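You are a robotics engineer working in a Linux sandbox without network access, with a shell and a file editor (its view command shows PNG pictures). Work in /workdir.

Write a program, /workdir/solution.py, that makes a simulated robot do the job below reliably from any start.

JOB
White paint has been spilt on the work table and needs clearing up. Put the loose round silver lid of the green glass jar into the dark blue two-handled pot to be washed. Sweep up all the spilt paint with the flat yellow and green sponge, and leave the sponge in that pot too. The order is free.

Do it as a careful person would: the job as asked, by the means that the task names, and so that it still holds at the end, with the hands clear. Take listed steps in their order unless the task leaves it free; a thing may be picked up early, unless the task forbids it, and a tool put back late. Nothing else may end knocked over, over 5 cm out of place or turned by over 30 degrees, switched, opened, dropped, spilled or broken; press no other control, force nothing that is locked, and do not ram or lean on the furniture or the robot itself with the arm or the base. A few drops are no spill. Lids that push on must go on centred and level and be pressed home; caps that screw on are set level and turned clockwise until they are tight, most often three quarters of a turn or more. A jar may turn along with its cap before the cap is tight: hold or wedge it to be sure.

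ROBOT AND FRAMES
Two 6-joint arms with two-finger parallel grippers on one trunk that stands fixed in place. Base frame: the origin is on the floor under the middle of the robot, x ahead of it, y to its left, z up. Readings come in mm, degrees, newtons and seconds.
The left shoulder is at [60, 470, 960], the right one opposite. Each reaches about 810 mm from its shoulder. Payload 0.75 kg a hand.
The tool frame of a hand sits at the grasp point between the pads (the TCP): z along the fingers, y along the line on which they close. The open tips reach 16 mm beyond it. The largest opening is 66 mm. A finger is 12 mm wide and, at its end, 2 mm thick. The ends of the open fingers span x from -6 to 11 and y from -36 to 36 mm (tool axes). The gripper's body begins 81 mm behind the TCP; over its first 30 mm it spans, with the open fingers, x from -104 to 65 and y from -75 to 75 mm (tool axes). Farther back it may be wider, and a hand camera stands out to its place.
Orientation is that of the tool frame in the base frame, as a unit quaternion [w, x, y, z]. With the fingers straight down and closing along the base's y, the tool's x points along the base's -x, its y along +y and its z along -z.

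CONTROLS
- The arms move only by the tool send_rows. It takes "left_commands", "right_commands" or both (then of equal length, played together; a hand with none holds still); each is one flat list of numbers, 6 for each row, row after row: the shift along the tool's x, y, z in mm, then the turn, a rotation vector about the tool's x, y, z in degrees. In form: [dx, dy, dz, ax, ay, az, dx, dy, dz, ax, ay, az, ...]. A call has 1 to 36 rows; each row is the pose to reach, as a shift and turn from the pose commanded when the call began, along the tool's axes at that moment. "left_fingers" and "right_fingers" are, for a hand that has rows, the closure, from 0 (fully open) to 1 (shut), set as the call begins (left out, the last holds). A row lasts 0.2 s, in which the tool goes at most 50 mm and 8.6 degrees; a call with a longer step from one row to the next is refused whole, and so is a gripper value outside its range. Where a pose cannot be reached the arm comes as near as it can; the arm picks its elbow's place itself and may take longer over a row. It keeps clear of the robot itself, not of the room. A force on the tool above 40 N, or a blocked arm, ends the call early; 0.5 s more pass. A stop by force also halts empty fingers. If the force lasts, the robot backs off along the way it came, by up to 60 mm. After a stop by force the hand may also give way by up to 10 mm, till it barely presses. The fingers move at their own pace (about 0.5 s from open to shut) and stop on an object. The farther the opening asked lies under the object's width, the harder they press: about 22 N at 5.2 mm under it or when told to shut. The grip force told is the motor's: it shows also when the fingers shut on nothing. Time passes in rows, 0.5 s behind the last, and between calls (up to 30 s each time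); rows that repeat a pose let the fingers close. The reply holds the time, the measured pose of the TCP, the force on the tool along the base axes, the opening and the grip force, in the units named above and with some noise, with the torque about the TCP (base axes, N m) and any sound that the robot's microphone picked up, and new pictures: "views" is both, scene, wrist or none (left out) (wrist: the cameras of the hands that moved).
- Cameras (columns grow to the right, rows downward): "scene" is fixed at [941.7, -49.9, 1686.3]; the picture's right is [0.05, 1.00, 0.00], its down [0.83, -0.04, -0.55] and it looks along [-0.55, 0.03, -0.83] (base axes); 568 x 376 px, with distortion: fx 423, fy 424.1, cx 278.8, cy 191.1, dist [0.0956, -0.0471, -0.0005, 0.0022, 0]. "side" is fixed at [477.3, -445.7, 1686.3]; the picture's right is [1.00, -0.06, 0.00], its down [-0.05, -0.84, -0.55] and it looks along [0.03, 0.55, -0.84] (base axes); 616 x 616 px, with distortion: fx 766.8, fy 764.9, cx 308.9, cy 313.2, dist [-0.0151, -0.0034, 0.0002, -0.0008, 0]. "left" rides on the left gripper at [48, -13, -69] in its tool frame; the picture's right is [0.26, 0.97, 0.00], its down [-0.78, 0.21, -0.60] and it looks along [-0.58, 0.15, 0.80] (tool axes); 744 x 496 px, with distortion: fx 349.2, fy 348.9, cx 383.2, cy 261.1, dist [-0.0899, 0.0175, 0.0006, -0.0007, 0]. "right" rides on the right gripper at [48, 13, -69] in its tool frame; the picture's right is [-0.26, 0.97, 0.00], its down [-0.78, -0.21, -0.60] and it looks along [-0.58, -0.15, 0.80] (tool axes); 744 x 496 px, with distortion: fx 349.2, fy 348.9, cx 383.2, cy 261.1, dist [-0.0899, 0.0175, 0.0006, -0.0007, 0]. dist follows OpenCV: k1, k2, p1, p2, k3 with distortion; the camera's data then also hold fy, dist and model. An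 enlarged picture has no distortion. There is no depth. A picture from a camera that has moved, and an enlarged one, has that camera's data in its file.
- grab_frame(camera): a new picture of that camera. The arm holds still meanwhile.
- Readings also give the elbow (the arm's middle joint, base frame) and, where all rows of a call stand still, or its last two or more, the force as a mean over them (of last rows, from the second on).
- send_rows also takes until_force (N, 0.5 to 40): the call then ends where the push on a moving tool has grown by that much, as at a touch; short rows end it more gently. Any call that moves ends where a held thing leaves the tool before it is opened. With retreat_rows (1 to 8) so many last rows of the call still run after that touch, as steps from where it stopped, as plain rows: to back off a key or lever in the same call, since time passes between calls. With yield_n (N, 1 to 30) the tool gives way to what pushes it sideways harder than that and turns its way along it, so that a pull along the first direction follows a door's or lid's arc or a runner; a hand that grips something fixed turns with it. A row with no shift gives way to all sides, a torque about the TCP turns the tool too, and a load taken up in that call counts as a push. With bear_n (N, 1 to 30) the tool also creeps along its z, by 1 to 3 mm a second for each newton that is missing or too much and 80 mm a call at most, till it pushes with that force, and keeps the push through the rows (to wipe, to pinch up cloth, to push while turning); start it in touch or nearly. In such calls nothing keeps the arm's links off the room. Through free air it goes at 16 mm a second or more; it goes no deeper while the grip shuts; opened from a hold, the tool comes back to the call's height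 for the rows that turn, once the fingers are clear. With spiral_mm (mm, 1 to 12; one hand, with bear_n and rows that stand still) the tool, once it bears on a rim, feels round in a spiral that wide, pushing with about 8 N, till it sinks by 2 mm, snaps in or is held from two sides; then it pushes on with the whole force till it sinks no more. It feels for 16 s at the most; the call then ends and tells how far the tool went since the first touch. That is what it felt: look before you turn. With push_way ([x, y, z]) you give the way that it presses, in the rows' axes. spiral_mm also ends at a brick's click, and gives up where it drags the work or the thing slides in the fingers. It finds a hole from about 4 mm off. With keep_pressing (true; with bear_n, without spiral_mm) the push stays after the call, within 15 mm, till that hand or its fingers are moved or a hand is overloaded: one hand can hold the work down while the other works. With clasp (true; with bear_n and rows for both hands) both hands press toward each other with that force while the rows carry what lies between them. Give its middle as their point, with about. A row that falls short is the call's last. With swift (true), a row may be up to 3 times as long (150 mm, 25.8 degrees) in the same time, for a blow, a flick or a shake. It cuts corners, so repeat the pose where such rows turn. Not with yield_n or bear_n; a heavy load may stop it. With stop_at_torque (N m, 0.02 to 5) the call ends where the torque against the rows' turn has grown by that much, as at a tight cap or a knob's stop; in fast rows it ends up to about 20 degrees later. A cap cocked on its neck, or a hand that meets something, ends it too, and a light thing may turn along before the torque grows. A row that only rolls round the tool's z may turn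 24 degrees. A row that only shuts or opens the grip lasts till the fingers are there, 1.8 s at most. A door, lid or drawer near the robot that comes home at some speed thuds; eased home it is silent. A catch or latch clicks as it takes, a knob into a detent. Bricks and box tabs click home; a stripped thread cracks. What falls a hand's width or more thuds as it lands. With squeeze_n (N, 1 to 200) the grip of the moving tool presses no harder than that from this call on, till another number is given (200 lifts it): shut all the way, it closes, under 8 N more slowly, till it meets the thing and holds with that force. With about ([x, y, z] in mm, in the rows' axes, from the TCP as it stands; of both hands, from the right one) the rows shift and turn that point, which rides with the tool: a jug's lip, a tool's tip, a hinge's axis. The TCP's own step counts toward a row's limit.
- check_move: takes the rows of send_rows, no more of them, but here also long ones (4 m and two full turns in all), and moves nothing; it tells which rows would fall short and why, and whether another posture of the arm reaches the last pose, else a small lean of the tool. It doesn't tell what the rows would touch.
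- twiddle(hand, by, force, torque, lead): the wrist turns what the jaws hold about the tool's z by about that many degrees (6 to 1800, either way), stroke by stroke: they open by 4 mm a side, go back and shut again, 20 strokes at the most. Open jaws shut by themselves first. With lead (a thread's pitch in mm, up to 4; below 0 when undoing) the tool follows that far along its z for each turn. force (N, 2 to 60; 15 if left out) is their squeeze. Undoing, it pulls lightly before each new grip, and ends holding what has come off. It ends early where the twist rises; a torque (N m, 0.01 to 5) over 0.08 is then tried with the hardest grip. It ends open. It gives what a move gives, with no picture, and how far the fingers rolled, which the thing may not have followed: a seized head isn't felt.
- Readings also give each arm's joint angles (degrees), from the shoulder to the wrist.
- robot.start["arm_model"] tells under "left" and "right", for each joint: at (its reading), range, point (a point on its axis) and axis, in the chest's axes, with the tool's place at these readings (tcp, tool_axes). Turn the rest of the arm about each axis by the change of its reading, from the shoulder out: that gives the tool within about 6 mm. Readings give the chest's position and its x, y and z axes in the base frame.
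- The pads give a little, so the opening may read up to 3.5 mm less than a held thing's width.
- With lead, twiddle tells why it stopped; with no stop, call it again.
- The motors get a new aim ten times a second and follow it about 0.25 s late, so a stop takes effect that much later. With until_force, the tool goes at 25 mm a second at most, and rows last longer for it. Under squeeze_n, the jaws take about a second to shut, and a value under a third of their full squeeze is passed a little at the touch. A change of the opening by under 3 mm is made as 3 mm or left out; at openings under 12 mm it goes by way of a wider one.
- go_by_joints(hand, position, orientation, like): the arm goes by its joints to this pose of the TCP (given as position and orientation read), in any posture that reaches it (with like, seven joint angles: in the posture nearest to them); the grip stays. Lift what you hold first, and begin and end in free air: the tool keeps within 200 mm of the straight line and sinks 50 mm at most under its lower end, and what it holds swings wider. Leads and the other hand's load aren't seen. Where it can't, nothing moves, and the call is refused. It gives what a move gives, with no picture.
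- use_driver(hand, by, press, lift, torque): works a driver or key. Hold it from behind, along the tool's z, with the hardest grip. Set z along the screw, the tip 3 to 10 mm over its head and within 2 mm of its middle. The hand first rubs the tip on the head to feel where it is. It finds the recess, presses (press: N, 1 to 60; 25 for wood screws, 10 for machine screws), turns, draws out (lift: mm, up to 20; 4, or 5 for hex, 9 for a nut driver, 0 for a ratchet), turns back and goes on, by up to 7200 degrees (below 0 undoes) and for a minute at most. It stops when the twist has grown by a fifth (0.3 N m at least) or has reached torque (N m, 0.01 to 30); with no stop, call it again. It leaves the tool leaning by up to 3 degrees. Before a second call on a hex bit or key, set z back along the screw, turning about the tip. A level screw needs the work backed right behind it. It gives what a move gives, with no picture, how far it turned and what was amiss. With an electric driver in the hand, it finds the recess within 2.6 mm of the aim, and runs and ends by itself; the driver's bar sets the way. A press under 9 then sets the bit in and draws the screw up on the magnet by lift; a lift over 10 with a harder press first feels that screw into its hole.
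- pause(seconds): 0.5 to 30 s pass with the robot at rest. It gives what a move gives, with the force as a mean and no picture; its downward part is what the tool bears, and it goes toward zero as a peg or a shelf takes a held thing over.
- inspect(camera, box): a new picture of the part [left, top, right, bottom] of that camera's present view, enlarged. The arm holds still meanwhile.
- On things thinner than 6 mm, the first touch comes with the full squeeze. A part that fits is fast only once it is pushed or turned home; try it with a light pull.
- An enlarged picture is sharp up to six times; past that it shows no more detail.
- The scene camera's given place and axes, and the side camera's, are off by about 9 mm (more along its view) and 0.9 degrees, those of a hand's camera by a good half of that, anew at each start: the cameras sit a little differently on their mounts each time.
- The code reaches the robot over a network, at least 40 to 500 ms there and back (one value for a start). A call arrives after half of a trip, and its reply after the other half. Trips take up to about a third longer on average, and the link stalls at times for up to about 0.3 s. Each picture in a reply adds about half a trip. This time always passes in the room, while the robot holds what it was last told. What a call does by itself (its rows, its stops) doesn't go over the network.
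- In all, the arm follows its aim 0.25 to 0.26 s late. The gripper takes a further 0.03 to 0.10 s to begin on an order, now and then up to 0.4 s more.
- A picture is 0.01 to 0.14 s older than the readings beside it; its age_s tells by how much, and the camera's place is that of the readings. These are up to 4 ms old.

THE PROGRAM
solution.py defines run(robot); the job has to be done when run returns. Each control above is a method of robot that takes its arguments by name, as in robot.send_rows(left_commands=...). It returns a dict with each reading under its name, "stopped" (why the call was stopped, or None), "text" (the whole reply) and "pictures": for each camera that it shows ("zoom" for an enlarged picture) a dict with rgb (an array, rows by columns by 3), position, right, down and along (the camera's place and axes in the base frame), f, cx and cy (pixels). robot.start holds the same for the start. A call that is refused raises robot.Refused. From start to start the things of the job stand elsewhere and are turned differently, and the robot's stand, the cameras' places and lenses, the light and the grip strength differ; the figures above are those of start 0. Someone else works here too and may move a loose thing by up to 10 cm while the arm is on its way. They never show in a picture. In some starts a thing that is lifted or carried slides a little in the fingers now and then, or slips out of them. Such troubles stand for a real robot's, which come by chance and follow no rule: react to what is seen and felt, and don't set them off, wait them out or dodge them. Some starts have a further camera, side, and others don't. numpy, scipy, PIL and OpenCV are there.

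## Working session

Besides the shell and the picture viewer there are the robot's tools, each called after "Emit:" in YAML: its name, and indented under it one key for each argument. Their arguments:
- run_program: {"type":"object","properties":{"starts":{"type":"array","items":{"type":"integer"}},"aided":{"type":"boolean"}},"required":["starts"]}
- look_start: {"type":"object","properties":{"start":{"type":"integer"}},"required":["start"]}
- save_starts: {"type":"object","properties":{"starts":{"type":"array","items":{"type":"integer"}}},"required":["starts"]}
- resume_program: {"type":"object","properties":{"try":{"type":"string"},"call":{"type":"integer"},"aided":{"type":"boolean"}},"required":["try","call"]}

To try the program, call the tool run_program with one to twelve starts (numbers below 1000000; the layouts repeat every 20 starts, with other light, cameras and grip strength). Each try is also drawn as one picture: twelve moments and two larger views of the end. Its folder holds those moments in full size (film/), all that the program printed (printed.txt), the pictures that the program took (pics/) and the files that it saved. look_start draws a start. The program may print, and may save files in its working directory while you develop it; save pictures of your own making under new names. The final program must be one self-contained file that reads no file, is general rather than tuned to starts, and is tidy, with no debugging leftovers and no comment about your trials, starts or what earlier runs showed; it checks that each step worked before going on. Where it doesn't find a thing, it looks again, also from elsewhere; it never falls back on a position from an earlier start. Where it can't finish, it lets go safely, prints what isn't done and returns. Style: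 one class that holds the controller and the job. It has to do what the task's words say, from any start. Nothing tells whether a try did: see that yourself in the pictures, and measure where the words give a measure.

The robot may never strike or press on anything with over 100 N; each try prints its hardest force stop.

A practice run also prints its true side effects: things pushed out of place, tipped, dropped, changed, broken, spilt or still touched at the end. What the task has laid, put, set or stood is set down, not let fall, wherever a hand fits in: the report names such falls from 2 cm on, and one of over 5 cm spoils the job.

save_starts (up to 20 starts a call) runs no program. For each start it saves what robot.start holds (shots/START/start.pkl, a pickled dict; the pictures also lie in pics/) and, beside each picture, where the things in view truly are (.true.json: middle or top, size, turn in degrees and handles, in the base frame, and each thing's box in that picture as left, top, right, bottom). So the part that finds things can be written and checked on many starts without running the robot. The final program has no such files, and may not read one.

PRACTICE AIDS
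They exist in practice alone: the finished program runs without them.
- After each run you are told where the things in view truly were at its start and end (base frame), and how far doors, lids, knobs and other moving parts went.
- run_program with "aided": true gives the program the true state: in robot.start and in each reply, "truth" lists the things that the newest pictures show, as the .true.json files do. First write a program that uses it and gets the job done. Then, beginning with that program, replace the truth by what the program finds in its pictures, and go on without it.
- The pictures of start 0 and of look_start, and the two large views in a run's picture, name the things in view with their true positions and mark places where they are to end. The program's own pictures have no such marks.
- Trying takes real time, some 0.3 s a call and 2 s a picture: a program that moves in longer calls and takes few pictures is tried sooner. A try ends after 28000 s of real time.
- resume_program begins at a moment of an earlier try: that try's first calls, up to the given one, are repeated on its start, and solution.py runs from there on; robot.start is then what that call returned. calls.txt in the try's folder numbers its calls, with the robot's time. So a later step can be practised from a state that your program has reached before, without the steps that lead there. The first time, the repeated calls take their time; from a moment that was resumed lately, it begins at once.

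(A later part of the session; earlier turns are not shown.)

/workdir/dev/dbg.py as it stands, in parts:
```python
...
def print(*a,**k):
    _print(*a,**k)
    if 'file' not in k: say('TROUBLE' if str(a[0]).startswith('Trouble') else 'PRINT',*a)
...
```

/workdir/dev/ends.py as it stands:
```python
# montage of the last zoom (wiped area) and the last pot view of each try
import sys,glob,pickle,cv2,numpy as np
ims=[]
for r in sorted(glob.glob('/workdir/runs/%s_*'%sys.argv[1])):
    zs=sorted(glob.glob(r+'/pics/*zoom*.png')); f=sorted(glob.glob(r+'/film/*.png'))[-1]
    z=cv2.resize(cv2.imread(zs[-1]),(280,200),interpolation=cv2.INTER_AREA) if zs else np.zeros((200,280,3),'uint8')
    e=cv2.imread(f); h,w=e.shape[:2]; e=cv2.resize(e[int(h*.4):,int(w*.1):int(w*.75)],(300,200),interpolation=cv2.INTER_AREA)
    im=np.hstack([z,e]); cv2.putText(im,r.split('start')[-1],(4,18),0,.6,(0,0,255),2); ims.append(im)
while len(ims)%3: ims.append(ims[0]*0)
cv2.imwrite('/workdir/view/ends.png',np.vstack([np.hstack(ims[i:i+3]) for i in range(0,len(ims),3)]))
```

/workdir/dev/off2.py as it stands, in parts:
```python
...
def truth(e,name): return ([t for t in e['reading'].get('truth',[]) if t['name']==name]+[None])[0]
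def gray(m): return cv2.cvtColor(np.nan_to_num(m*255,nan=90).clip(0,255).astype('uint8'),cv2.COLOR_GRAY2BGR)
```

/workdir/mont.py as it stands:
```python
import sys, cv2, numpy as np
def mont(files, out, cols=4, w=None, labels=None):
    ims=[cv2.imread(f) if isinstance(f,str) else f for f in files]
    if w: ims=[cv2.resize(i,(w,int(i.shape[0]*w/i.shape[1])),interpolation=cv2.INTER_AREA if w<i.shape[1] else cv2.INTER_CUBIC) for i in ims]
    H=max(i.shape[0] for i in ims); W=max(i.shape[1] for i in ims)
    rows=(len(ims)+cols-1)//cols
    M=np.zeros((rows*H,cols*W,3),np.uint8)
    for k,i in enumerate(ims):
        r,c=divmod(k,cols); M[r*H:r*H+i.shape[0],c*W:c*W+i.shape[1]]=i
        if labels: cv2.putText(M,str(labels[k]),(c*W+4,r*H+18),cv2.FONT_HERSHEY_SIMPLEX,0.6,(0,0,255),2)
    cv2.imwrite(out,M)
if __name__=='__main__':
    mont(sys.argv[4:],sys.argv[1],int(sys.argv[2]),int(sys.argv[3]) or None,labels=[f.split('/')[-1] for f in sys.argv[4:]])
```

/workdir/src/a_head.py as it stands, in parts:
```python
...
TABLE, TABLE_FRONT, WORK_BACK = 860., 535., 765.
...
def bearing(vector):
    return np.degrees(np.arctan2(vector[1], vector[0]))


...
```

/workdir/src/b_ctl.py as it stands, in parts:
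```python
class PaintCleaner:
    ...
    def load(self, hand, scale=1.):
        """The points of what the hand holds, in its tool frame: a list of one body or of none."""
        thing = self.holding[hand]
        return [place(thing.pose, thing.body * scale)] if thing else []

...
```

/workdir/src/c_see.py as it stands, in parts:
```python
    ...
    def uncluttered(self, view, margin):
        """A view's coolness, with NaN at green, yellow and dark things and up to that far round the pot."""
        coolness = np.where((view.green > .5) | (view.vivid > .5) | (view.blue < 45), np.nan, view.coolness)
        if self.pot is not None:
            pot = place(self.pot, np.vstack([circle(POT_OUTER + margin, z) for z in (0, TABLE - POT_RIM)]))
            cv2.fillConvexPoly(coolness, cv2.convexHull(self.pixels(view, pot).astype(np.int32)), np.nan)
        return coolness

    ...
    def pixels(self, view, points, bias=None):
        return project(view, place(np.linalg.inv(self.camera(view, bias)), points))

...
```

Emit:
run_program:
  starts: [110,111,112,113,114,115,116,117,118,119,4520,7730]

```text
start 110: the program ran to its end; ended at 632 s after 221 calls; force stops 0; side effects: none; picture: runs/030_start110/film.png
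truly, at the start (base frame, mm): jar lid middle [590.0, 180.0, 867.0], turned 90.0 degrees; enamel dye pot middle [634.0, 4.0, 910.0], turned 0.0 degrees; sponge middle [641.0, -144.0, 876.0]
truly, at the end (base frame, mm): jar lid middle [673.0, -26.0, 871.0], turned 89.0 degrees; enamel dye pot middle [631.0, 8.0, 910.0], turned -2.0 degrees; sponge middle [626.0, 12.0, 904.0]; pigment jar middle [698.0, 431.0, 914.0], turned 109.0 degrees; coat button middle [800.0, -335.0, 862.0], turned 142.0 degrees; coat button middle [800.0, -370.0, 862.0], turned 56.0 degrees; badge blank middle [810.0, -220.0, 863.0], turned -90.0 degrees; plywood hang tag middle [800.0, 179.0, 862.0], turned -101.0 degrees; coat button middle [835.0, -335.0, 862.0], turned -48.0 degrees; coat button middle [835.0, -370.0, 862.0], turned 165.0 degrees; plywood hang tag middle [850.0, 209.0, 862.0], turned -79.0 degrees; embossing folder middle [840.0, 420.0, 862.0], turned 90.0 degrees; badge blank middle [840.0, -145.0, 863.0], turned -90.0 degrees; badge blank middle [810.0, -70.0, 863.0], turned -90.0 degrees; plywood hang tag middle [900.0, 239.0, 862.0], turned -75.0 degrees; leather fob middle [800.0, -550.0, 863.0], turned 90.0 degrees
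truly, parts that move: badge press ram slides from 0 (shut) to 42 (open) mm: -0 at the start, -0 to -0 on the way, -0 at the end
Trouble: drops of paint are left.
The job is done.

start 111: the program ran to its end; ended at 391 s after 144 calls; force stops 0; side effects: none; picture: runs/030_start111/film.png
truly, at the start (base frame, mm): jar lid middle [590.0, 230.0, 867.0], turned 90.0 degrees; enamel dye pot middle [655.0, 70.0, 910.0], turned -180.0 degrees; sponge middle [600.0, -90.0, 876.0]
truly, at the end (base frame, mm): jar lid middle [699.0, 71.0, 871.0], turned 68.0 degrees; enamel dye pot middle [650.0, 73.0, 910.0], turned 177.0 degrees; sponge middle [648.0, 58.0, 896.0]; pigment jar middle [682.0, 437.0, 914.0], turned -67.0 degrees; coat button middle [800.0, -285.0, 862.0], turned 142.0 degrees; coat button middle [800.0, -320.0, 862.0], turned 56.0 degrees; plywood hang tag middle [800.0, 229.0, 862.0], turned -101.0 degrees; coat button middle [835.0, -285.0, 862.0], turned -48.0 degrees; coat button middle [835.0, -320.0, 862.0], turned 165.0 degrees; badge blank middle [810.0, -170.0, 863.0], turned -90.0 degrees; plywood hang tag middle [850.0, 259.0, 862.0], turned -79.0 degrees; leather fob middle [800.0, -500.0, 863.0], turned 90.0 degrees; embossing folder middle [840.0, 470.0, 862.0], turned 90.0 degrees; leather fob middle [845.0, -480.0, 863.0], turned 87.0 degrees; plywood hang tag middle [900.0, 289.0, 862.0], turned -75.0 degrees; badge blank middle [840.0, -95.0, 863.0], turned -90.0 degrees
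truly, parts that move: hole punch ram slides from 0 (shut) to 42 (open) mm: -0 at the start, -0 to -0 on the way, -0 at the end; hole punch lever turns from 0 (shut) to 43 (open) degrees: -0 at the start, -0 to -0 on the way, -0 at the end
The job is done.

start 112: the program ran to its end; ended at 374 s after 140 calls; force stops 0; side effects: none; picture: runs/030_start112/film.png
truly, at the start (base frame, mm): jar lid middle [590.0, 230.0, 867.0], turned 90.0 degrees; enamel dye pot middle [644.0, 73.0, 910.0], turned -4.0 degrees; sponge middle [595.0, -82.0, 876.0]
truly, at the end (base frame, mm): jar lid middle [648.0, 19.0, 871.0], turned 86.0 degrees; enamel dye pot middle [643.0, 69.0, 910.0], turned -11.0 degrees; sponge middle [657.0, 72.0, 896.0]; pigment jar middle [621.0, 413.0, 914.0], turned -113.0 degrees; coat button middle [800.0, -285.0, 862.0], turned 142.0 degrees; coat button middle [800.0, -320.0, 862.0], turned 56.0 degrees; plywood hang tag middle [800.0, 229.0, 862.0], turned -101.0 degrees; coat button middle [835.0, -285.0, 862.0], turned -48.0 degrees; coat button middle [835.0, -320.0, 862.0], turned 165.0 degrees; badge blank middle [810.0, -170.0, 863.0], turned -90.0 degrees; plywood hang tag middle [850.0, 259.0, 862.0], turned -79.0 degrees; leather fob middle [800.0, -500.0, 863.0], turned 90.0 degrees; embossing folder middle [840.0, 470.0, 862.0], turned 90.0 degrees; plywood hang tag middle [900.0, 289.0, 862.0], turned -75.0 degrees; leather fob middle [845.0, -480.0, 863.0], turned 87.0 degrees; badge blank middle [840.0, -95.0, 863.0], turned -90.0 degrees
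The job is done.

start 113: the program ran to its end; ended at 426 s after 159 calls; force stops 0; side effects: none; picture: runs/030_start113/film.png
truly, at the start (base frame, mm): jar lid middle [590.0, 230.0, 867.0], turned 90.0 degrees; enamel dye pot middle [655.0, 70.0, 910.0], turned -180.0 degrees; sponge middle [661.0, -83.0, 876.0]
truly, at the end (base frame, mm): jar lid middle [764.0, 117.0, 871.0], turned 70.0 degrees; enamel dye pot middle [714.0, 116.0, 910.0], turned -179.0 degrees; sponge middle [717.0, 97.0, 897.0]; pigment jar middle [660.0, 379.0, 914.0], turned -101.0 degrees; coat button middle [800.0, -285.0, 862.0], turned 142.0 degrees; coat button middle [800.0, -320.0, 862.0], turned 56.0 degrees; plywood hang tag middle [800.0, 229.0, 862.0], turned -101.0 degrees; coat button middle [835.0, -285.0, 862.0], turned -48.0 degrees; coat button middle [835.0, -320.0, 862.0], turned 165.0 degrees; badge blank middle [810.0, -170.0, 863.0], turned -90.0 degrees; plywood hang tag middle [850.0, 259.0, 862.0], turned -79.0 degrees; leather fob middle [800.0, -500.0, 863.0], turned 90.0 degrees; embossing folder middle [840.0, 470.0, 862.0], turned 90.0 degrees; plywood hang tag middle [900.0, 289.0, 862.0], turned -75.0 degrees; leather fob middle [845.0, -480.0, 863.0], turned 87.0 degrees; badge blank middle [840.0, -95.0, 863.0], turned -90.0 degrees
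truly, parts that move: hole punch ram slides from 0 (shut) to 42 (open) mm: -0 at the start, -0 to -0 on the way, -0 at the end; hole punch lever turns from 0 (shut) to 43 (open) degrees: -0 at the start, -0 to -0 on the way, -0 at the end; badge press ram slides from 0 (shut) to 42 (open) mm: -0 at the start, -0 to -0 on the way, -0 at the end
Trouble: the pot is not where it was.
The job is done.

start 114: the program ran to its end; ended at 365 s after 136 calls; force stops 0; side effects: none; picture: runs/030_start114/film.png
truly, at the start (base frame, mm): jar lid middle [590.0, 230.0, 867.0], turned 90.0 degrees; enamel dye pot middle [655.0, 70.0, 910.0], turned -180.0 degrees; sponge middle [573.0, -84.0, 876.0]
truly, at the end (base frame, mm): jar lid middle [694.0, 39.0, 871.0], turned 84.0 degrees; enamel dye pot middle [650.0, 68.0, 910.0], turned 177.0 degrees; sponge middle [647.0, 71.0, 905.0]; pigment jar middle [668.0, 469.0, 914.0], turned -108.0 degrees; coat button middle [800.0, -285.0, 862.0], turned 142.0 degrees; coat button middle [800.0, -320.0, 862.0], turned 56.0 degrees; plywood hang tag middle [800.0, 229.0, 862.0], turned -101.0 degrees; coat button middle [835.0, -285.0, 862.0], turned -48.0 degrees; coat button middle [835.0, -320.0, 862.0], turned 165.0 degrees; badge blank middle [810.0, -170.0, 863.0], turned -90.0 degrees; plywood hang tag middle [850.0, 259.0, 862.0], turned -79.0 degrees; leather fob middle [800.0, -500.0, 863.0], turned 90.0 degrees; embossing folder middle [840.0, 470.0, 862.0], turned 90.0 degrees; leather fob middle [845.0, -480.0, 863.0], turned 87.0 degrees; plywood hang tag middle [900.0, 289.0, 862.0], turned -75.0 degrees; badge blank middle [840.0, -95.0, 863.0], turned -90.0 degrees
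truly, parts that move: hole punch ram slides from 0 (shut) to 42 (open) mm: -0 at the start, -0 to -0 on the way, -0 at the end
The job is done.

start 115: the program ran to its end; ended at 371 s after 135 calls; force stops 0; side effects: none; picture: runs/030_start115/film.png
truly, at the start (base frame, mm): jar lid middle [590.0, 230.0, 867.0], turned 90.0 degrees; enamel dye pot middle [655.0, 70.0, 910.0], turned -180.0 degrees; sponge middle [613.0, -88.0, 876.0]
truly, at the end (base frame, mm): jar lid middle [684.0, 28.0, 871.0], turned 73.0 degrees; enamel dye pot middle [650.0, 67.0, 910.0], turned 173.0 degrees; sponge middle [649.0, 68.0, 906.0]; pigment jar middle [653.0, 407.0, 914.0], turned -91.0 degrees; coat button middle [800.0, -285.0, 862.0], turned 142.0 degrees; coat button middle [800.0, -320.0, 862.0], turned 56.0 degrees; plywood hang tag middle [800.0, 229.0, 862.0], turned -101.0 degrees; coat button middle [835.0, -285.0, 862.0], turned -48.0 degrees; coat button middle [835.0, -320.0, 862.0], turned 165.0 degrees; badge blank middle [810.0, -170.0, 863.0], turned -90.0 degrees; plywood hang tag middle [850.0, 259.0, 862.0], turned -79.0 degrees; leather fob middle [800.0, -500.0, 863.0], turned 90.0 degrees; embossing folder middle [840.0, 470.0, 862.0], turned 90.0 degrees; plywood hang tag middle [900.0, 289.0, 862.0], turned -75.0 degrees; leather fob middle [845.0, -480.0, 863.0], turned 87.0 degrees; badge blank middle [840.0, -95.0, 863.0], turned -90.0 degrees
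The job is done.

start 116: the program ran to its end; ended at 324 s after 127 calls; force stops 0; side effects: none; picture: runs/030_start116/film.png
truly, at the start (base frame, mm): jar lid middle [590.0, 230.0, 867.0], turned 90.0 degrees; enamel dye pot middle [655.0, 70.0, 910.0], turned -180.0 degrees; sponge middle [594.0, -79.0, 876.0]
truly, at the end (base frame, mm): jar lid middle [695.0, 81.0, 871.0], turned 59.0 degrees; enamel dye pot middle [651.0, 76.0, 910.0], turned -179.0 degrees; sponge middle [646.0, 64.0, 896.0]; pigment jar middle [630.0, 310.0, 914.0], turned 4.0 degrees; coat button middle [800.0, -285.0, 862.0], turned 142.0 degrees; coat button middle [800.0, -320.0, 862.0], turned 56.0 degrees; plywood hang tag middle [800.0, 229.0, 862.0], turned -101.0 degrees; coat button middle [835.0, -285.0, 862.0], turned -48.0 degrees; coat button middle [835.0, -320.0, 862.0], turned 165.0 degrees; badge blank middle [810.0, -170.0, 863.0], turned -90.0 degrees; plywood hang tag middle [850.0, 259.0, 862.0], turned -79.0 degrees; leather fob middle [800.0, -500.0, 863.0], turned 90.0 degrees; embossing folder middle [840.0, 470.0, 862.0], turned 90.0 degrees; plywood hang tag middle [900.0, 289.0, 862.0], turned -75.0 degrees; leather fob middle [845.0, -480.0, 863.0], turned 87.0 degrees; badge blank middle [840.0, -95.0, 863.0], turned -90.0 degrees
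truly, parts that move: hole punch ram slides from 0 (shut) to 42 (open) mm: -0 at the start, -0 to -0 on the way, -0 at the end
The job is done.

start 117: the program ran to its end; ended at 444 s after 156 calls; force stops 0; side effects: none; picture: runs/030_start117/film.png
truly, at the start (base frame, mm): jar lid middle [590.0, 230.0, 867.0], turned 90.0 degrees; enamel dye pot middle [655.0, 70.0, 910.0], turned -180.0 degrees; sponge middle [600.0, -90.0, 876.0]
truly, at the end (base frame, mm): jar lid middle [731.0, 83.0, 871.0], turned 67.0 degrees; enamel dye pot middle [694.0, 117.0, 910.0], turned 177.0 degrees; sponge middle [686.0, 120.0, 905.0]; pigment jar middle [616.0, 357.0, 914.0], turned -148.0 degrees; coat button middle [800.0, -285.0, 862.0], turned 142.0 degrees; coat button middle [800.0, -320.0, 862.0], turned 56.0 degrees; plywood hang tag middle [800.0, 229.0, 862.0], turned -101.0 degrees; coat button middle [835.0, -285.0, 862.0], turned -48.0 degrees; coat button middle [835.0, -320.0, 862.0], turned 165.0 degrees; badge blank middle [810.0, -170.0, 863.0], turned -90.0 degrees; plywood hang tag middle [850.0, 259.0, 862.0], turned -79.0 degrees; leather fob middle [800.0, -500.0, 863.0], turned 90.0 degrees; embossing folder middle [840.0, 470.0, 862.0], turned 90.0 degrees; leather fob middle [845.0, -480.0, 863.0], turned 87.0 degrees; plywood hang tag middle [900.0, 289.0, 862.0], turned -75.0 degrees; badge blank middle [840.0, -95.0, 863.0], turned -90.0 degrees
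Trouble: the pot is not where it was.
The job is done.

start 118: the program ran to its end; ended at 425 s after 142 calls; force stops 0; side effects: none; picture: runs/030_start118/film.png
truly, at the start (base frame, mm): jar lid middle [590.0, 230.0, 867.0], turned 90.0 degrees; enamel dye pot middle [655.0, 70.0, 910.0], turned -180.0 degrees; sponge middle [600.0, -90.0, 876.0]
truly, at the end (base frame, mm): jar lid middle [747.0, 44.0, 871.0], turned 78.0 degrees; enamel dye pot middle [711.0, 79.0, 910.0], turned 176.0 degrees; sponge middle [704.0, 82.0, 905.0]; pigment jar middle [609.0, 412.0, 914.0], turned 19.0 degrees; coat button middle [800.0, -285.0, 862.0], turned 142.0 degrees; coat button middle [800.0, -320.0, 862.0], turned 56.0 degrees; plywood hang tag middle [800.0, 229.0, 862.0], turned -101.0 degrees; coat button middle [835.0, -285.0, 862.0], turned -48.0 degrees; coat button middle [835.0, -320.0, 862.0], turned 165.0 degrees; badge blank middle [810.0, -170.0, 863.0], turned -90.0 degrees; plywood hang tag middle [850.0, 259.0, 862.0], turned -79.0 degrees; leather fob middle [800.0, -500.0, 863.0], turned 90.0 degrees; embossing folder middle [840.0, 470.0, 862.0], turned 90.0 degrees; leather fob middle [845.0, -480.0, 863.0], turned 87.0 degrees; plywood hang tag middle [900.0, 289.0, 862.0], turned -75.0 degrees; badge blank middle [840.0, -95.0, 863.0], turned -90.0 degrees
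Trouble: the pot is not where it was.
The job is done.

start 119: the program ran to its end; ended at 468 s after 148 calls; force stops 0; side effects: none; picture: runs/030_start119/film.png
truly, at the start (base frame, mm): jar lid middle [590.0, 230.0, 867.0], turned 90.0 degrees; enamel dye pot middle [668.0, 73.0, 910.0], turned -7.0 degrees; sponge middle [600.0, -90.0, 876.0]
truly, at the end (base frame, mm): jar lid middle [756.0, 49.0, 871.0], turned 72.0 degrees; enamel dye pot middle [733.0, 95.0, 910.0], turned -13.0 degrees; sponge middle [744.0, 106.0, 896.0]; pigment jar middle [591.0, 416.0, 914.0], turned -44.0 degrees; coat button middle [800.0, -285.0, 862.0], turned 142.0 degrees; coat button middle [800.0, -320.0, 862.0], turned 56.0 degrees; plywood hang tag middle [800.0, 229.0, 862.0], turned -101.0 degrees; coat button middle [835.0, -285.0, 862.0], turned -48.0 degrees; coat button middle [835.0, -320.0, 862.0], turned 165.0 degrees; badge blank middle [810.0, -170.0, 863.0], turned -90.0 degrees; plywood hang tag middle [850.0, 259.0, 862.0], turned -79.0 degrees; leather fob middle [800.0, -500.0, 863.0], turned 90.0 degrees; embossing folder middle [840.0, 470.0, 862.0], turned 90.0 degrees; leather fob middle [845.0, -480.0, 863.0], turned 87.0 degrees; plywood hang tag middle [900.0, 289.0, 862.0], turned -75.0 degrees; badge blank middle [840.0, -95.0, 863.0], turned -90.0 degrees
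truly, parts that move: hole punch ram slides from 0 (shut) to 42 (open) mm: -0 at the start, -0 to -0 on the way, -0 at the end
Trouble: the pot is not where it was.
The job is done.

start 4520: the program ran to its end; ended at 376 s after 130 calls; force stops 0; side effects: none; picture: runs/030_start4520/film.png
truly, at the start (base frame, mm): jar lid middle [590.0, 180.0, 867.0], turned 90.0 degrees; enamel dye pot middle [611.0, 17.0, 910.0], turned 174.0 degrees; sponge middle [600.0, -140.0, 876.0]
truly, at the end (base frame, mm): jar lid middle [645.0, -13.0, 871.0], turned 80.0 degrees; enamel dye pot middle [607.0, 21.0, 910.0], turned 160.0 degrees; sponge middle [606.0, 26.0, 905.0]; pigment jar middle [714.0, 214.0, 914.0], turned 19.0 degrees; coat button middle [800.0, -335.0, 862.0], turned 142.0 degrees; coat button middle [800.0, -370.0, 862.0], turned 56.0 degrees; badge blank middle [810.0, -220.0, 863.0], turned -90.0 degrees; coat button middle [835.0, -335.0, 862.0], turned -48.0 degrees; plywood hang tag middle [800.0, 179.0, 862.0], turned -101.0 degrees; coat button middle [835.0, -370.0, 862.0], turned 165.0 degrees; plywood hang tag middle [850.0, 209.0, 862.0], turned -79.0 degrees; embossing folder middle [840.0, 420.0, 862.0], turned 90.0 degrees; badge blank middle [840.0, -145.0, 863.0], turned -90.0 degrees; badge blank middle [810.0, -70.0, 863.0], turned -90.0 degrees; leather fob middle [800.0, -550.0, 863.0], turned 90.0 degrees; plywood hang tag middle [900.0, 239.0, 862.0], turned -75.0 degrees
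The job is done.

start 7730: the program ran to its end; ended at 556 s after 177 calls; force stops 0; side effects: none; picture: runs/030_start7730/film.png
truly, at the start (base frame, mm): jar lid middle [590.0, 180.0, 867.0], turned 90.0 degrees; enamel dye pot middle [634.0, 4.0, 910.0], turned 0.0 degrees; sponge middle [641.0, -144.0, 876.0]
truly, at the end (base frame, mm): jar lid middle [675.0, -13.0, 871.0], turned 87.0 degrees; enamel dye pot middle [635.0, 13.0, 910.0], turned 1.0 degrees; sponge middle [629.0, 11.0, 906.0]; pigment jar middle [698.0, 431.0, 914.0], turned 109.0 degrees; coat button middle [800.0, -335.0, 862.0], turned 142.0 degrees; coat button middle [800.0, -370.0, 862.0], turned 56.0 degrees; badge blank middle [810.0, -220.0, 863.0], turned -90.0 degrees; plywood hang tag middle [800.0, 179.0, 862.0], turned -101.0 degrees; coat button middle [835.0, -335.0, 862.0], turned -48.0 degrees; coat button middle [835.0, -370.0, 862.0], turned 165.0 degrees; plywood hang tag middle [850.0, 209.0, 862.0], turned -79.0 degrees; embossing folder middle [840.0, 420.0, 862.0], turned 90.0 degrees; badge blank middle [840.0, -145.0, 863.0], turned -90.0 degrees; badge blank middle [810.0, -70.0, 863.0], turned -90.0 degrees; plywood hang tag middle [900.0, 239.0, 862.0], turned -75.0 degrees; leather fob middle [800.0, -550.0, 863.0], turned 90.0 degrees
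truly, parts that move: hole punch ram slides from 0 (shut) to 42 (open) mm: -0 at the start, -0 to -0 on the way, -0 at the end; badge press ram slides from 0 (shut) to 42 (open) mm: -0 at the start, -0 to -0 on the way, -0 at the end
The job is done.
```

```bash
cd /workdir && for r in runs/030_*; do echo "== $r" $(grep -E '^(drops|TROUBLE)' $r/dbg.txt | awk '{print $2}' | tr '\n' ' '); done; grep -E '^(drops|TROUBLE)' runs/030_start110/dbg.txt runs/030_start7730/dbg.txt; python3 dev/ends.py 030; python3 mont.py view/a.png 4 420 runs/030_start110/pics/*zoom*.png
```

```text
== runs/030_start110 64 10 124 0 17 87 0 Trouble: 0 0
== runs/030_start111 101 28 0 0
== runs/030_start112 43 9 0 0
== runs/030_start113 Trouble: 72 14 0 0
== runs/030_start114 70 0 0
== runs/030_start115 57 7 0 0
== runs/030_start116 63 0 0
== runs/030_start117 Trouble: 39 0 0
== runs/030_start118 Trouble: 79 0 0
== runs/030_start119 Trouble: 101 0 0
== runs/030_start4520 51 0 0
== runs/030_start7730 60 6 76 48 0 0
runs/030_start110/dbg.txt:drops 64 [ 578. -282.] [ 640. -200.]
runs/030_start110/dbg.txt:drops 10 [ 566. -282.] [ 640. -198.]
runs/030_start110/dbg.txt:drops 124 [ 566. -358.] [ 640. -198.]
runs/030_start110/dbg.txt:drops 0 [ 566. -440.] [ 640. -198.]
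runs/030_start110/dbg.txt:drops 17 [ 566. -440.] [ 640. -198.]
runs/030_start110/dbg.txt:drops 87 [ 566. -498.] [ 640. -198.]
runs/030_start110/dbg.txt:drops 0 [ 566. -560.] [ 640. -198.]
runs/030_start110/dbg.txt:TROUBLE Trouble: drops of paint are left.
runs/030_start110/dbg.txt:drops 0 [ 566. -560.] [ 640. -198.]
runs/030_start110/dbg.txt:drops 0 [ 566. -560.] [ 640. -198.]
runs/030_start7730/dbg.txt:drops 60 [ 578. -280.] [ 642. -198.]
runs/030_start7730/dbg.txt:drops 6 [ 560. -280.] [ 642. -198.]
runs/030_start7730/dbg.txt:drops 76 [ 560. -368.] [ 652. -198.]
runs/030_start7730/dbg.txt:drops 48 [ 560. -450.] [ 652. -198.]
runs/030_start7730/dbg.txt:drops 0 [ 560. -538.] [ 652. -198.]
runs/030_start7730/dbg.txt:drops 0 [ 560. -538.] [ 652. -198.]
```

View /workdir/view/ends.png

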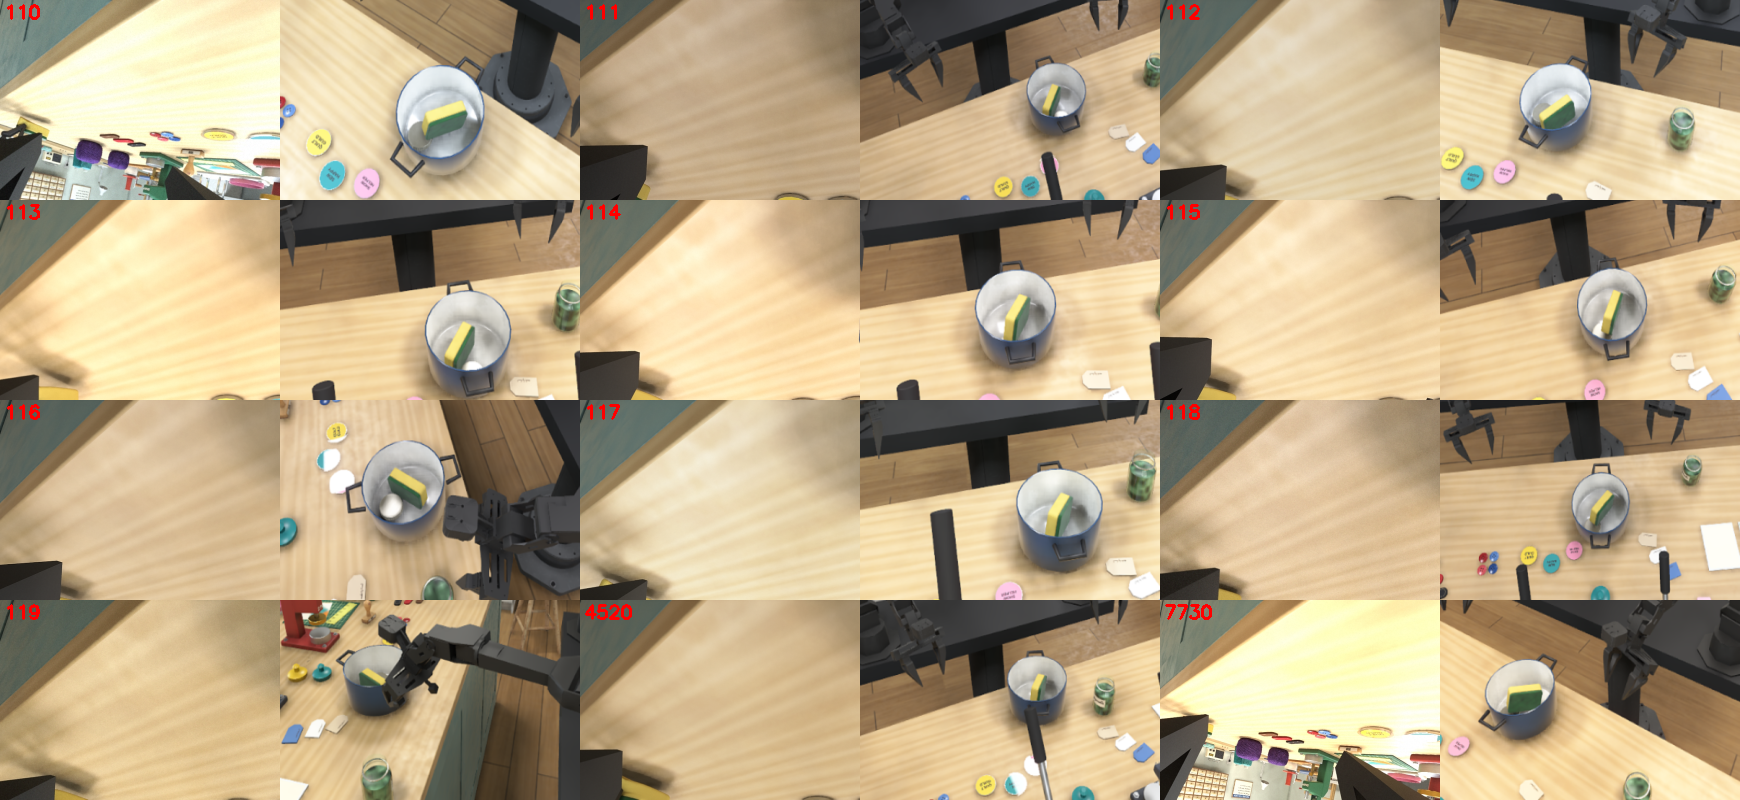

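View /workdir/view/a.png

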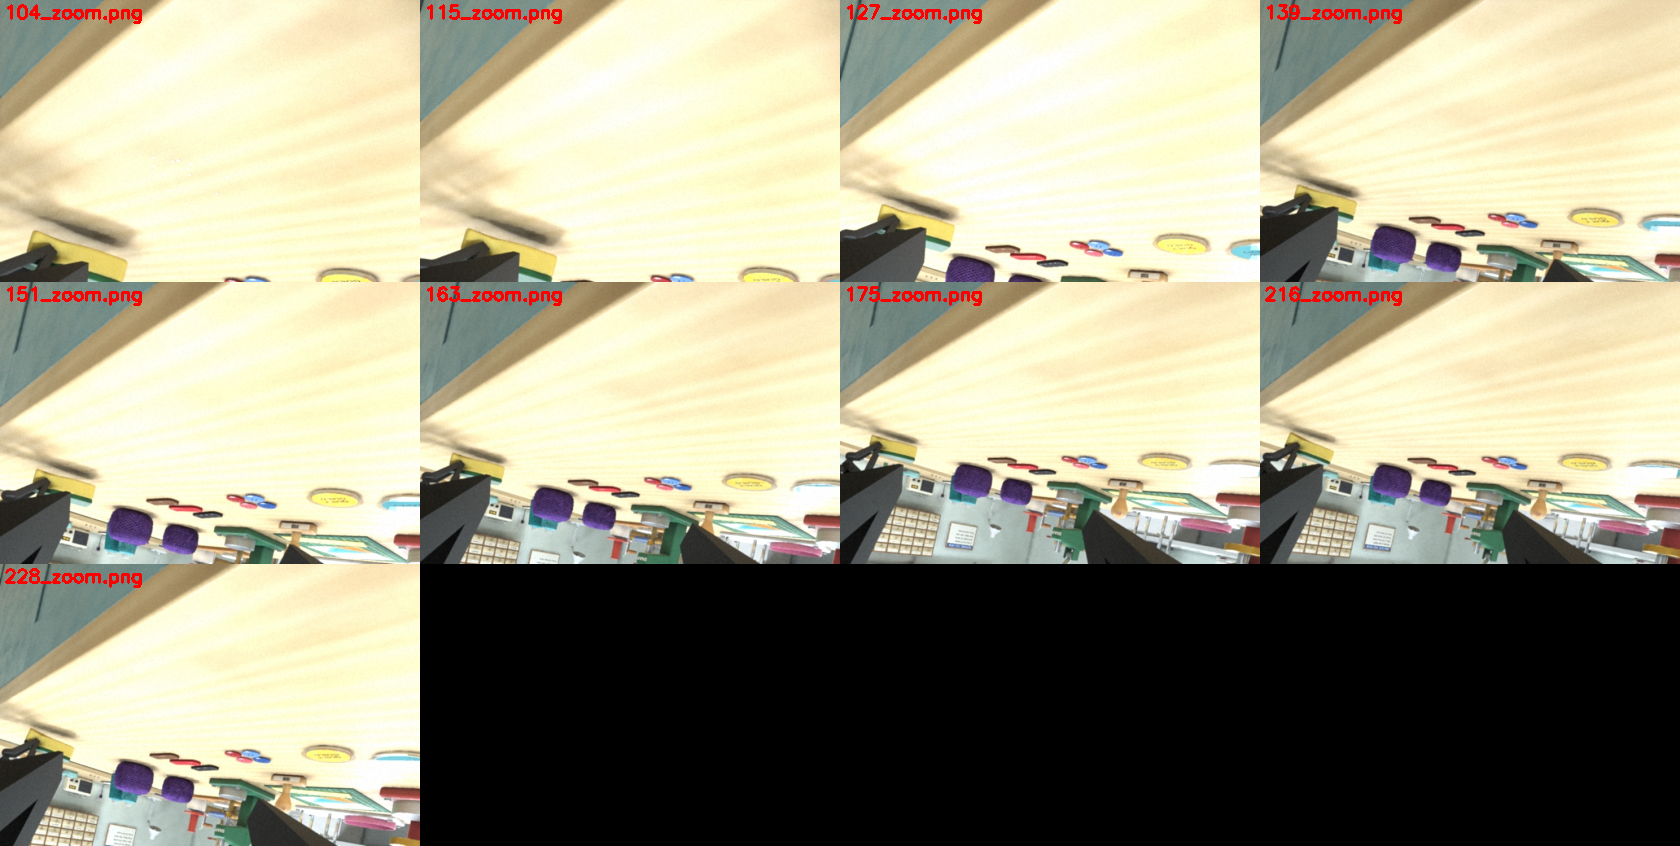

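```bash
cd /workdir && cat > dev/t_dr.py <<'E'
from dev.off2 import *
ims=[]
for run,ks in [a.split(':') for a in sys.argv[1:]]:
    zs=[e for e in load(run) if e['hand']=='left' and 'dist' not in e['pic'] ]
    for k in map(int,ks.split(',')):
        e=zs[k]; c,v=at(e)
        cs=[cv2.GaussianBlur(i,(0,0),1)-cv2.GaussianBlur(i,(29,29),6) for i in (c.uncluttered(v,18),np.log(v.blue))]
        m=np.minimum(*cs); low,high=c.paint.min(0)-(50,90),c.paint.max(0)+(50,90)
        low[0]=max(low[0],TABLE_FRONT+15)
        q=c.pixels(v,np.array([[low[0],low[1],TABLE],[low[0],high[1],TABLE],[high[0],high[1],TABLE],[high[0],low[1],TABLE]])).astype(np.int32)
        im=np.ascontiguousarray(e['pic']['rgb'][...,::-1]); g=gray(np.clip(m,0,1)*8); g[m>.06]=(0,0,255); cv2.polylines(g,[q],True,(0,255,0),1)
        print(run,k,im.shape,'sat',(im[...,2]>252).mean().round(2))
        ims+=[im,g]
mont(ims,'/workdir/view/a.png',4,470)
E
python3 -m dev.t_dr 030_start110:0,1,2,4 030_start7730:0,1 030_start112:1 030_start115:1
```

```text
030_start110 0 (500, 744, 3) sat 0.62
030_start110 1 (500, 744, 3) sat 0.62
030_start110 2 (500, 744, 3) sat 0.61
030_start110 4 (500, 744, 3) sat 0.55
030_start7730 0 (500, 744, 3) sat 0.79
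030_start7730 1 (500, 744, 3) sat 0.72
030_start112 1 (500, 744, 3) sat 0.0
030_start115 1 (500, 744, 3) sat 0.0
```

View /workdir/view/a.png

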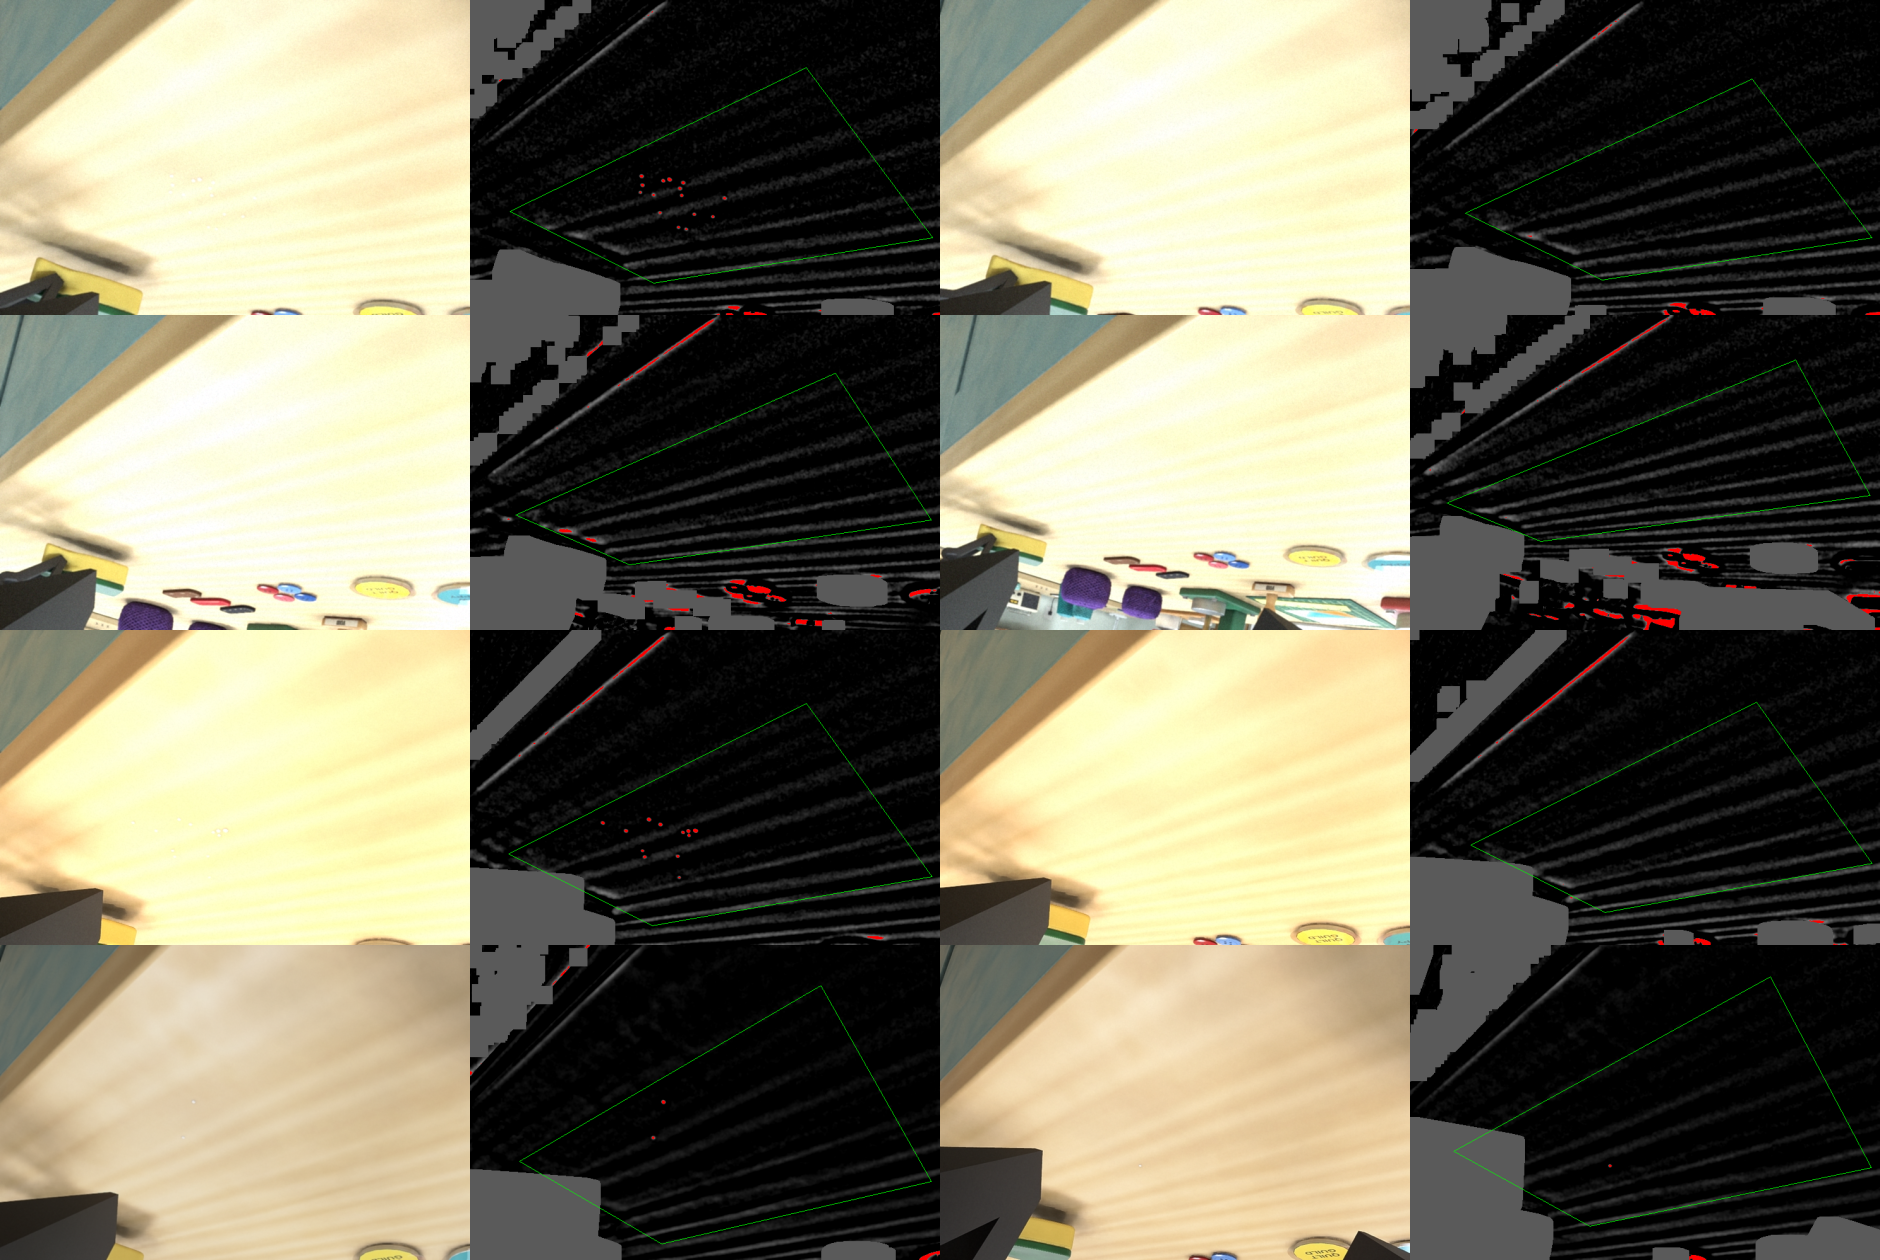

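```bash
cd /workdir && cat > dev/t_head.py <<'E'
from dev.off2 import *
for r in sorted(glob.glob('runs/02[23]_*')+glob.glob('runs/030_start4520')+glob.glob('runs/026_start68')):
    try: l=load(r[5:])
    except Exception: continue
    out=[]; last=None
    for e in l:
        if e['pot'] is None: continue
        h=round(bearing(e['pot'][:3,0])); t=truth(e,'enamel dye pot'); k=(h,tuple((e['pot'][:2,3]/15).round()))
        if k!=last: out.append('%d/%s'%(h,'' if not t else round((t['yaw']+90)%180-90)))
        last=k
    print(r[5:],*out)
E
python3 -m dev.t_head; grep -A9 '^way' runs/030_start4520/dbg.txt | grep -E '^way| to ' | cut -c1-120
```

```text
022_start21 0/0 0/0 0/-1 2/-1 2/-1 -2/-1 0/-1 0/0
022_start28 0/6 2/6 2/2 0/2 0/-1 -2/-1 -2/0
022_start29 0/0 -6/0 -2/1 -2/1 -4/1 2/1 2/-6 -4/-6 -10/-6 -10/-7
022_start31 0/0 -6/0 -6/-2 -8/-2 -6/-2 -6/-4 -10/-4 -8/-4 -10/-4 -10/-5
022_start32 0/-4 -4/-4 -4/-5 -6/-5 -6/-10 -10/-10 -8/-10 -10/-10 -10/-11
022_start33 0/0 -2/0 -2/-1 -2/-3 -4/-3 -2/-3 -4/-3 -2/-3 -2/1
022_start35 0/0 -2/0 -2/-4 -2/-5 -4/-5 -6/-5 -6/-6
022_start36 0/0 0/0 -2/-1 0/-1 0/-2 -2/-2 2/-2 2/-3 0/-3 -2/-3 -2/-3
022_start38 0/0 0/0 0/-1 -2/-1 -2/-5 -6/-5 -4/-5 -4/-4
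022_start40 0/-6 -6/-6 -24/-23 -24/-27 -26/-27 -42/-46 -42/-46 -66/-70 -68/-70 -68/-70 -66/-70 -66/-68
023_start40 0/-6 -6/-6 -6/-9 -6/-9 -6/-9 -6/-9 -6/-9 -6/-9 -6/-9 -6/-9 -6/-9 -6/-9 -6/-9 -6/-9 -6/-9 -6/-9 -6/-9 -6/-9 -6/-9 -6/-11 -8/-11 -10/-11 -10/-11
023_start41 0/0 0/0 0/-1 2/-1 2/-1 2/-1 -2/-1 -2/-2
023_start42 0/1 0/1 0/-1 0/-3 -2/-3 0/-3 -2/-3 -2/-2
023_start43 0/0 0/-2 0/-2
023_start44 0/2 0/2 0/3 2/3 2/2 0/2 0/2 0/0 0/0 0/0 0/0 0/0 0/0
023_start45 0/0 -4/0 -4/-3 -6/-3 -4/-3 -4/-5 -10/-5 -8/-5 -10/-5 -10/-7
023_start46 0/0 2/0 2/0 4/0 4/-2 0/-2 2/-2 2/1
023_start47 0/2 0/2 0/1 0/-2 -2/-2 -4/-2 -4/-3
023_start50 0/0 -2/0 -2/-3 -4/-3 0/-3 0/-5 -4/-5 -6/-5 -6/-4
023_start54 0/0 -2/0 -2/-2 0/-2 0/-3 -2/-3 -2/-1
023_start57 0/0 -4/0 -4/-2 -4/-5 -8/-5 -6/-5 -8/-5 -6/-5 -6/-4
023_start59 0/-7 -8/-7 -8/-9 -10/-9 -8/-9 -8/-11 -10/-11 -12/-11 -10/-11 -12/-11 -12/-12
026_start68 0/ 2/ 2/ -2/ -2/ -4/ -6/ -6/
030_start4520 0/ -6/ -6/ -8/ -6/ -6/ -14/ -14/ -18/ -18/
way slide [610.6  28.8] [590.   33.8]
   28 l to [462.  45. 995. -98.   5.  20.] e [ 0.3 -2.8 -3.7] 0.9 Fz -6.4 w 34.0 0.0
   32 l to [477.  39. 953. -98.   5.  20.] e [ 0.  -0.8 -1.7] 0.4 Fz 4.4 w 34.0 0.0
   36 l to [459.  45. 952. -98.   5.  20.] e [-0.9  2.6  0. ] 0.5 Fz 0.7 w 9.7 26.1
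   40 l to [441.  52. 998. -98.   5.  20.] e [ 0.1 -0.1  1.5] 0.2 Fz -7.9 w 34.6 0.1
way slide [584.   30.7] [590.   98.8]
   74 l to [ 575.  300. 1053.  -20.   35.    0.] e [-0.6 -1.4  2.1] 0.6 Fz -8.0 w 56.4 25.8
   78 r to [ 450.  -29. 1063.   50.   30.    0.] e [-0.2 -1.4 -4.7] 0.7 Fz -6.7 w 65.9 0.0
   86 r to [419.  18. 978. 110.  24. -51.] e [0.6 3.  1.7] 0.5 Fz 5.9 w 34.0 0.0
   91 r to [448.  41. 952. 110.  24. -51.] e [-0.3 -0.1 -1.7] 0.4 Fz 2.1 w 34.0 0.1
way slide [582.8  85.4] [610.6  28.8]
  348 l to [ 444.  127.  996. -108.   -0.   15.] e [-1.2  0.   1.9] 0.6 Fz 4.0 w 34.0 0.2
  352 l to [ 455.  124.  953. -108.   -0.   15.] e [-1.8 -1.2 -1.6] 0.3 Fz 4.0 w 34.0 0.2
  357 l to [ 483.   68.  950. -107.   -0.   15.] e [1.  1.6 0.2] 0.6 Fz -5.2 w 7.2 25.8
  362 l to [ 471.   71.  998. -108.   -0.   15.] e [ 0.2 -0.3  4.3] 0.5 Fz 4.8 w 32.3 0.0
```

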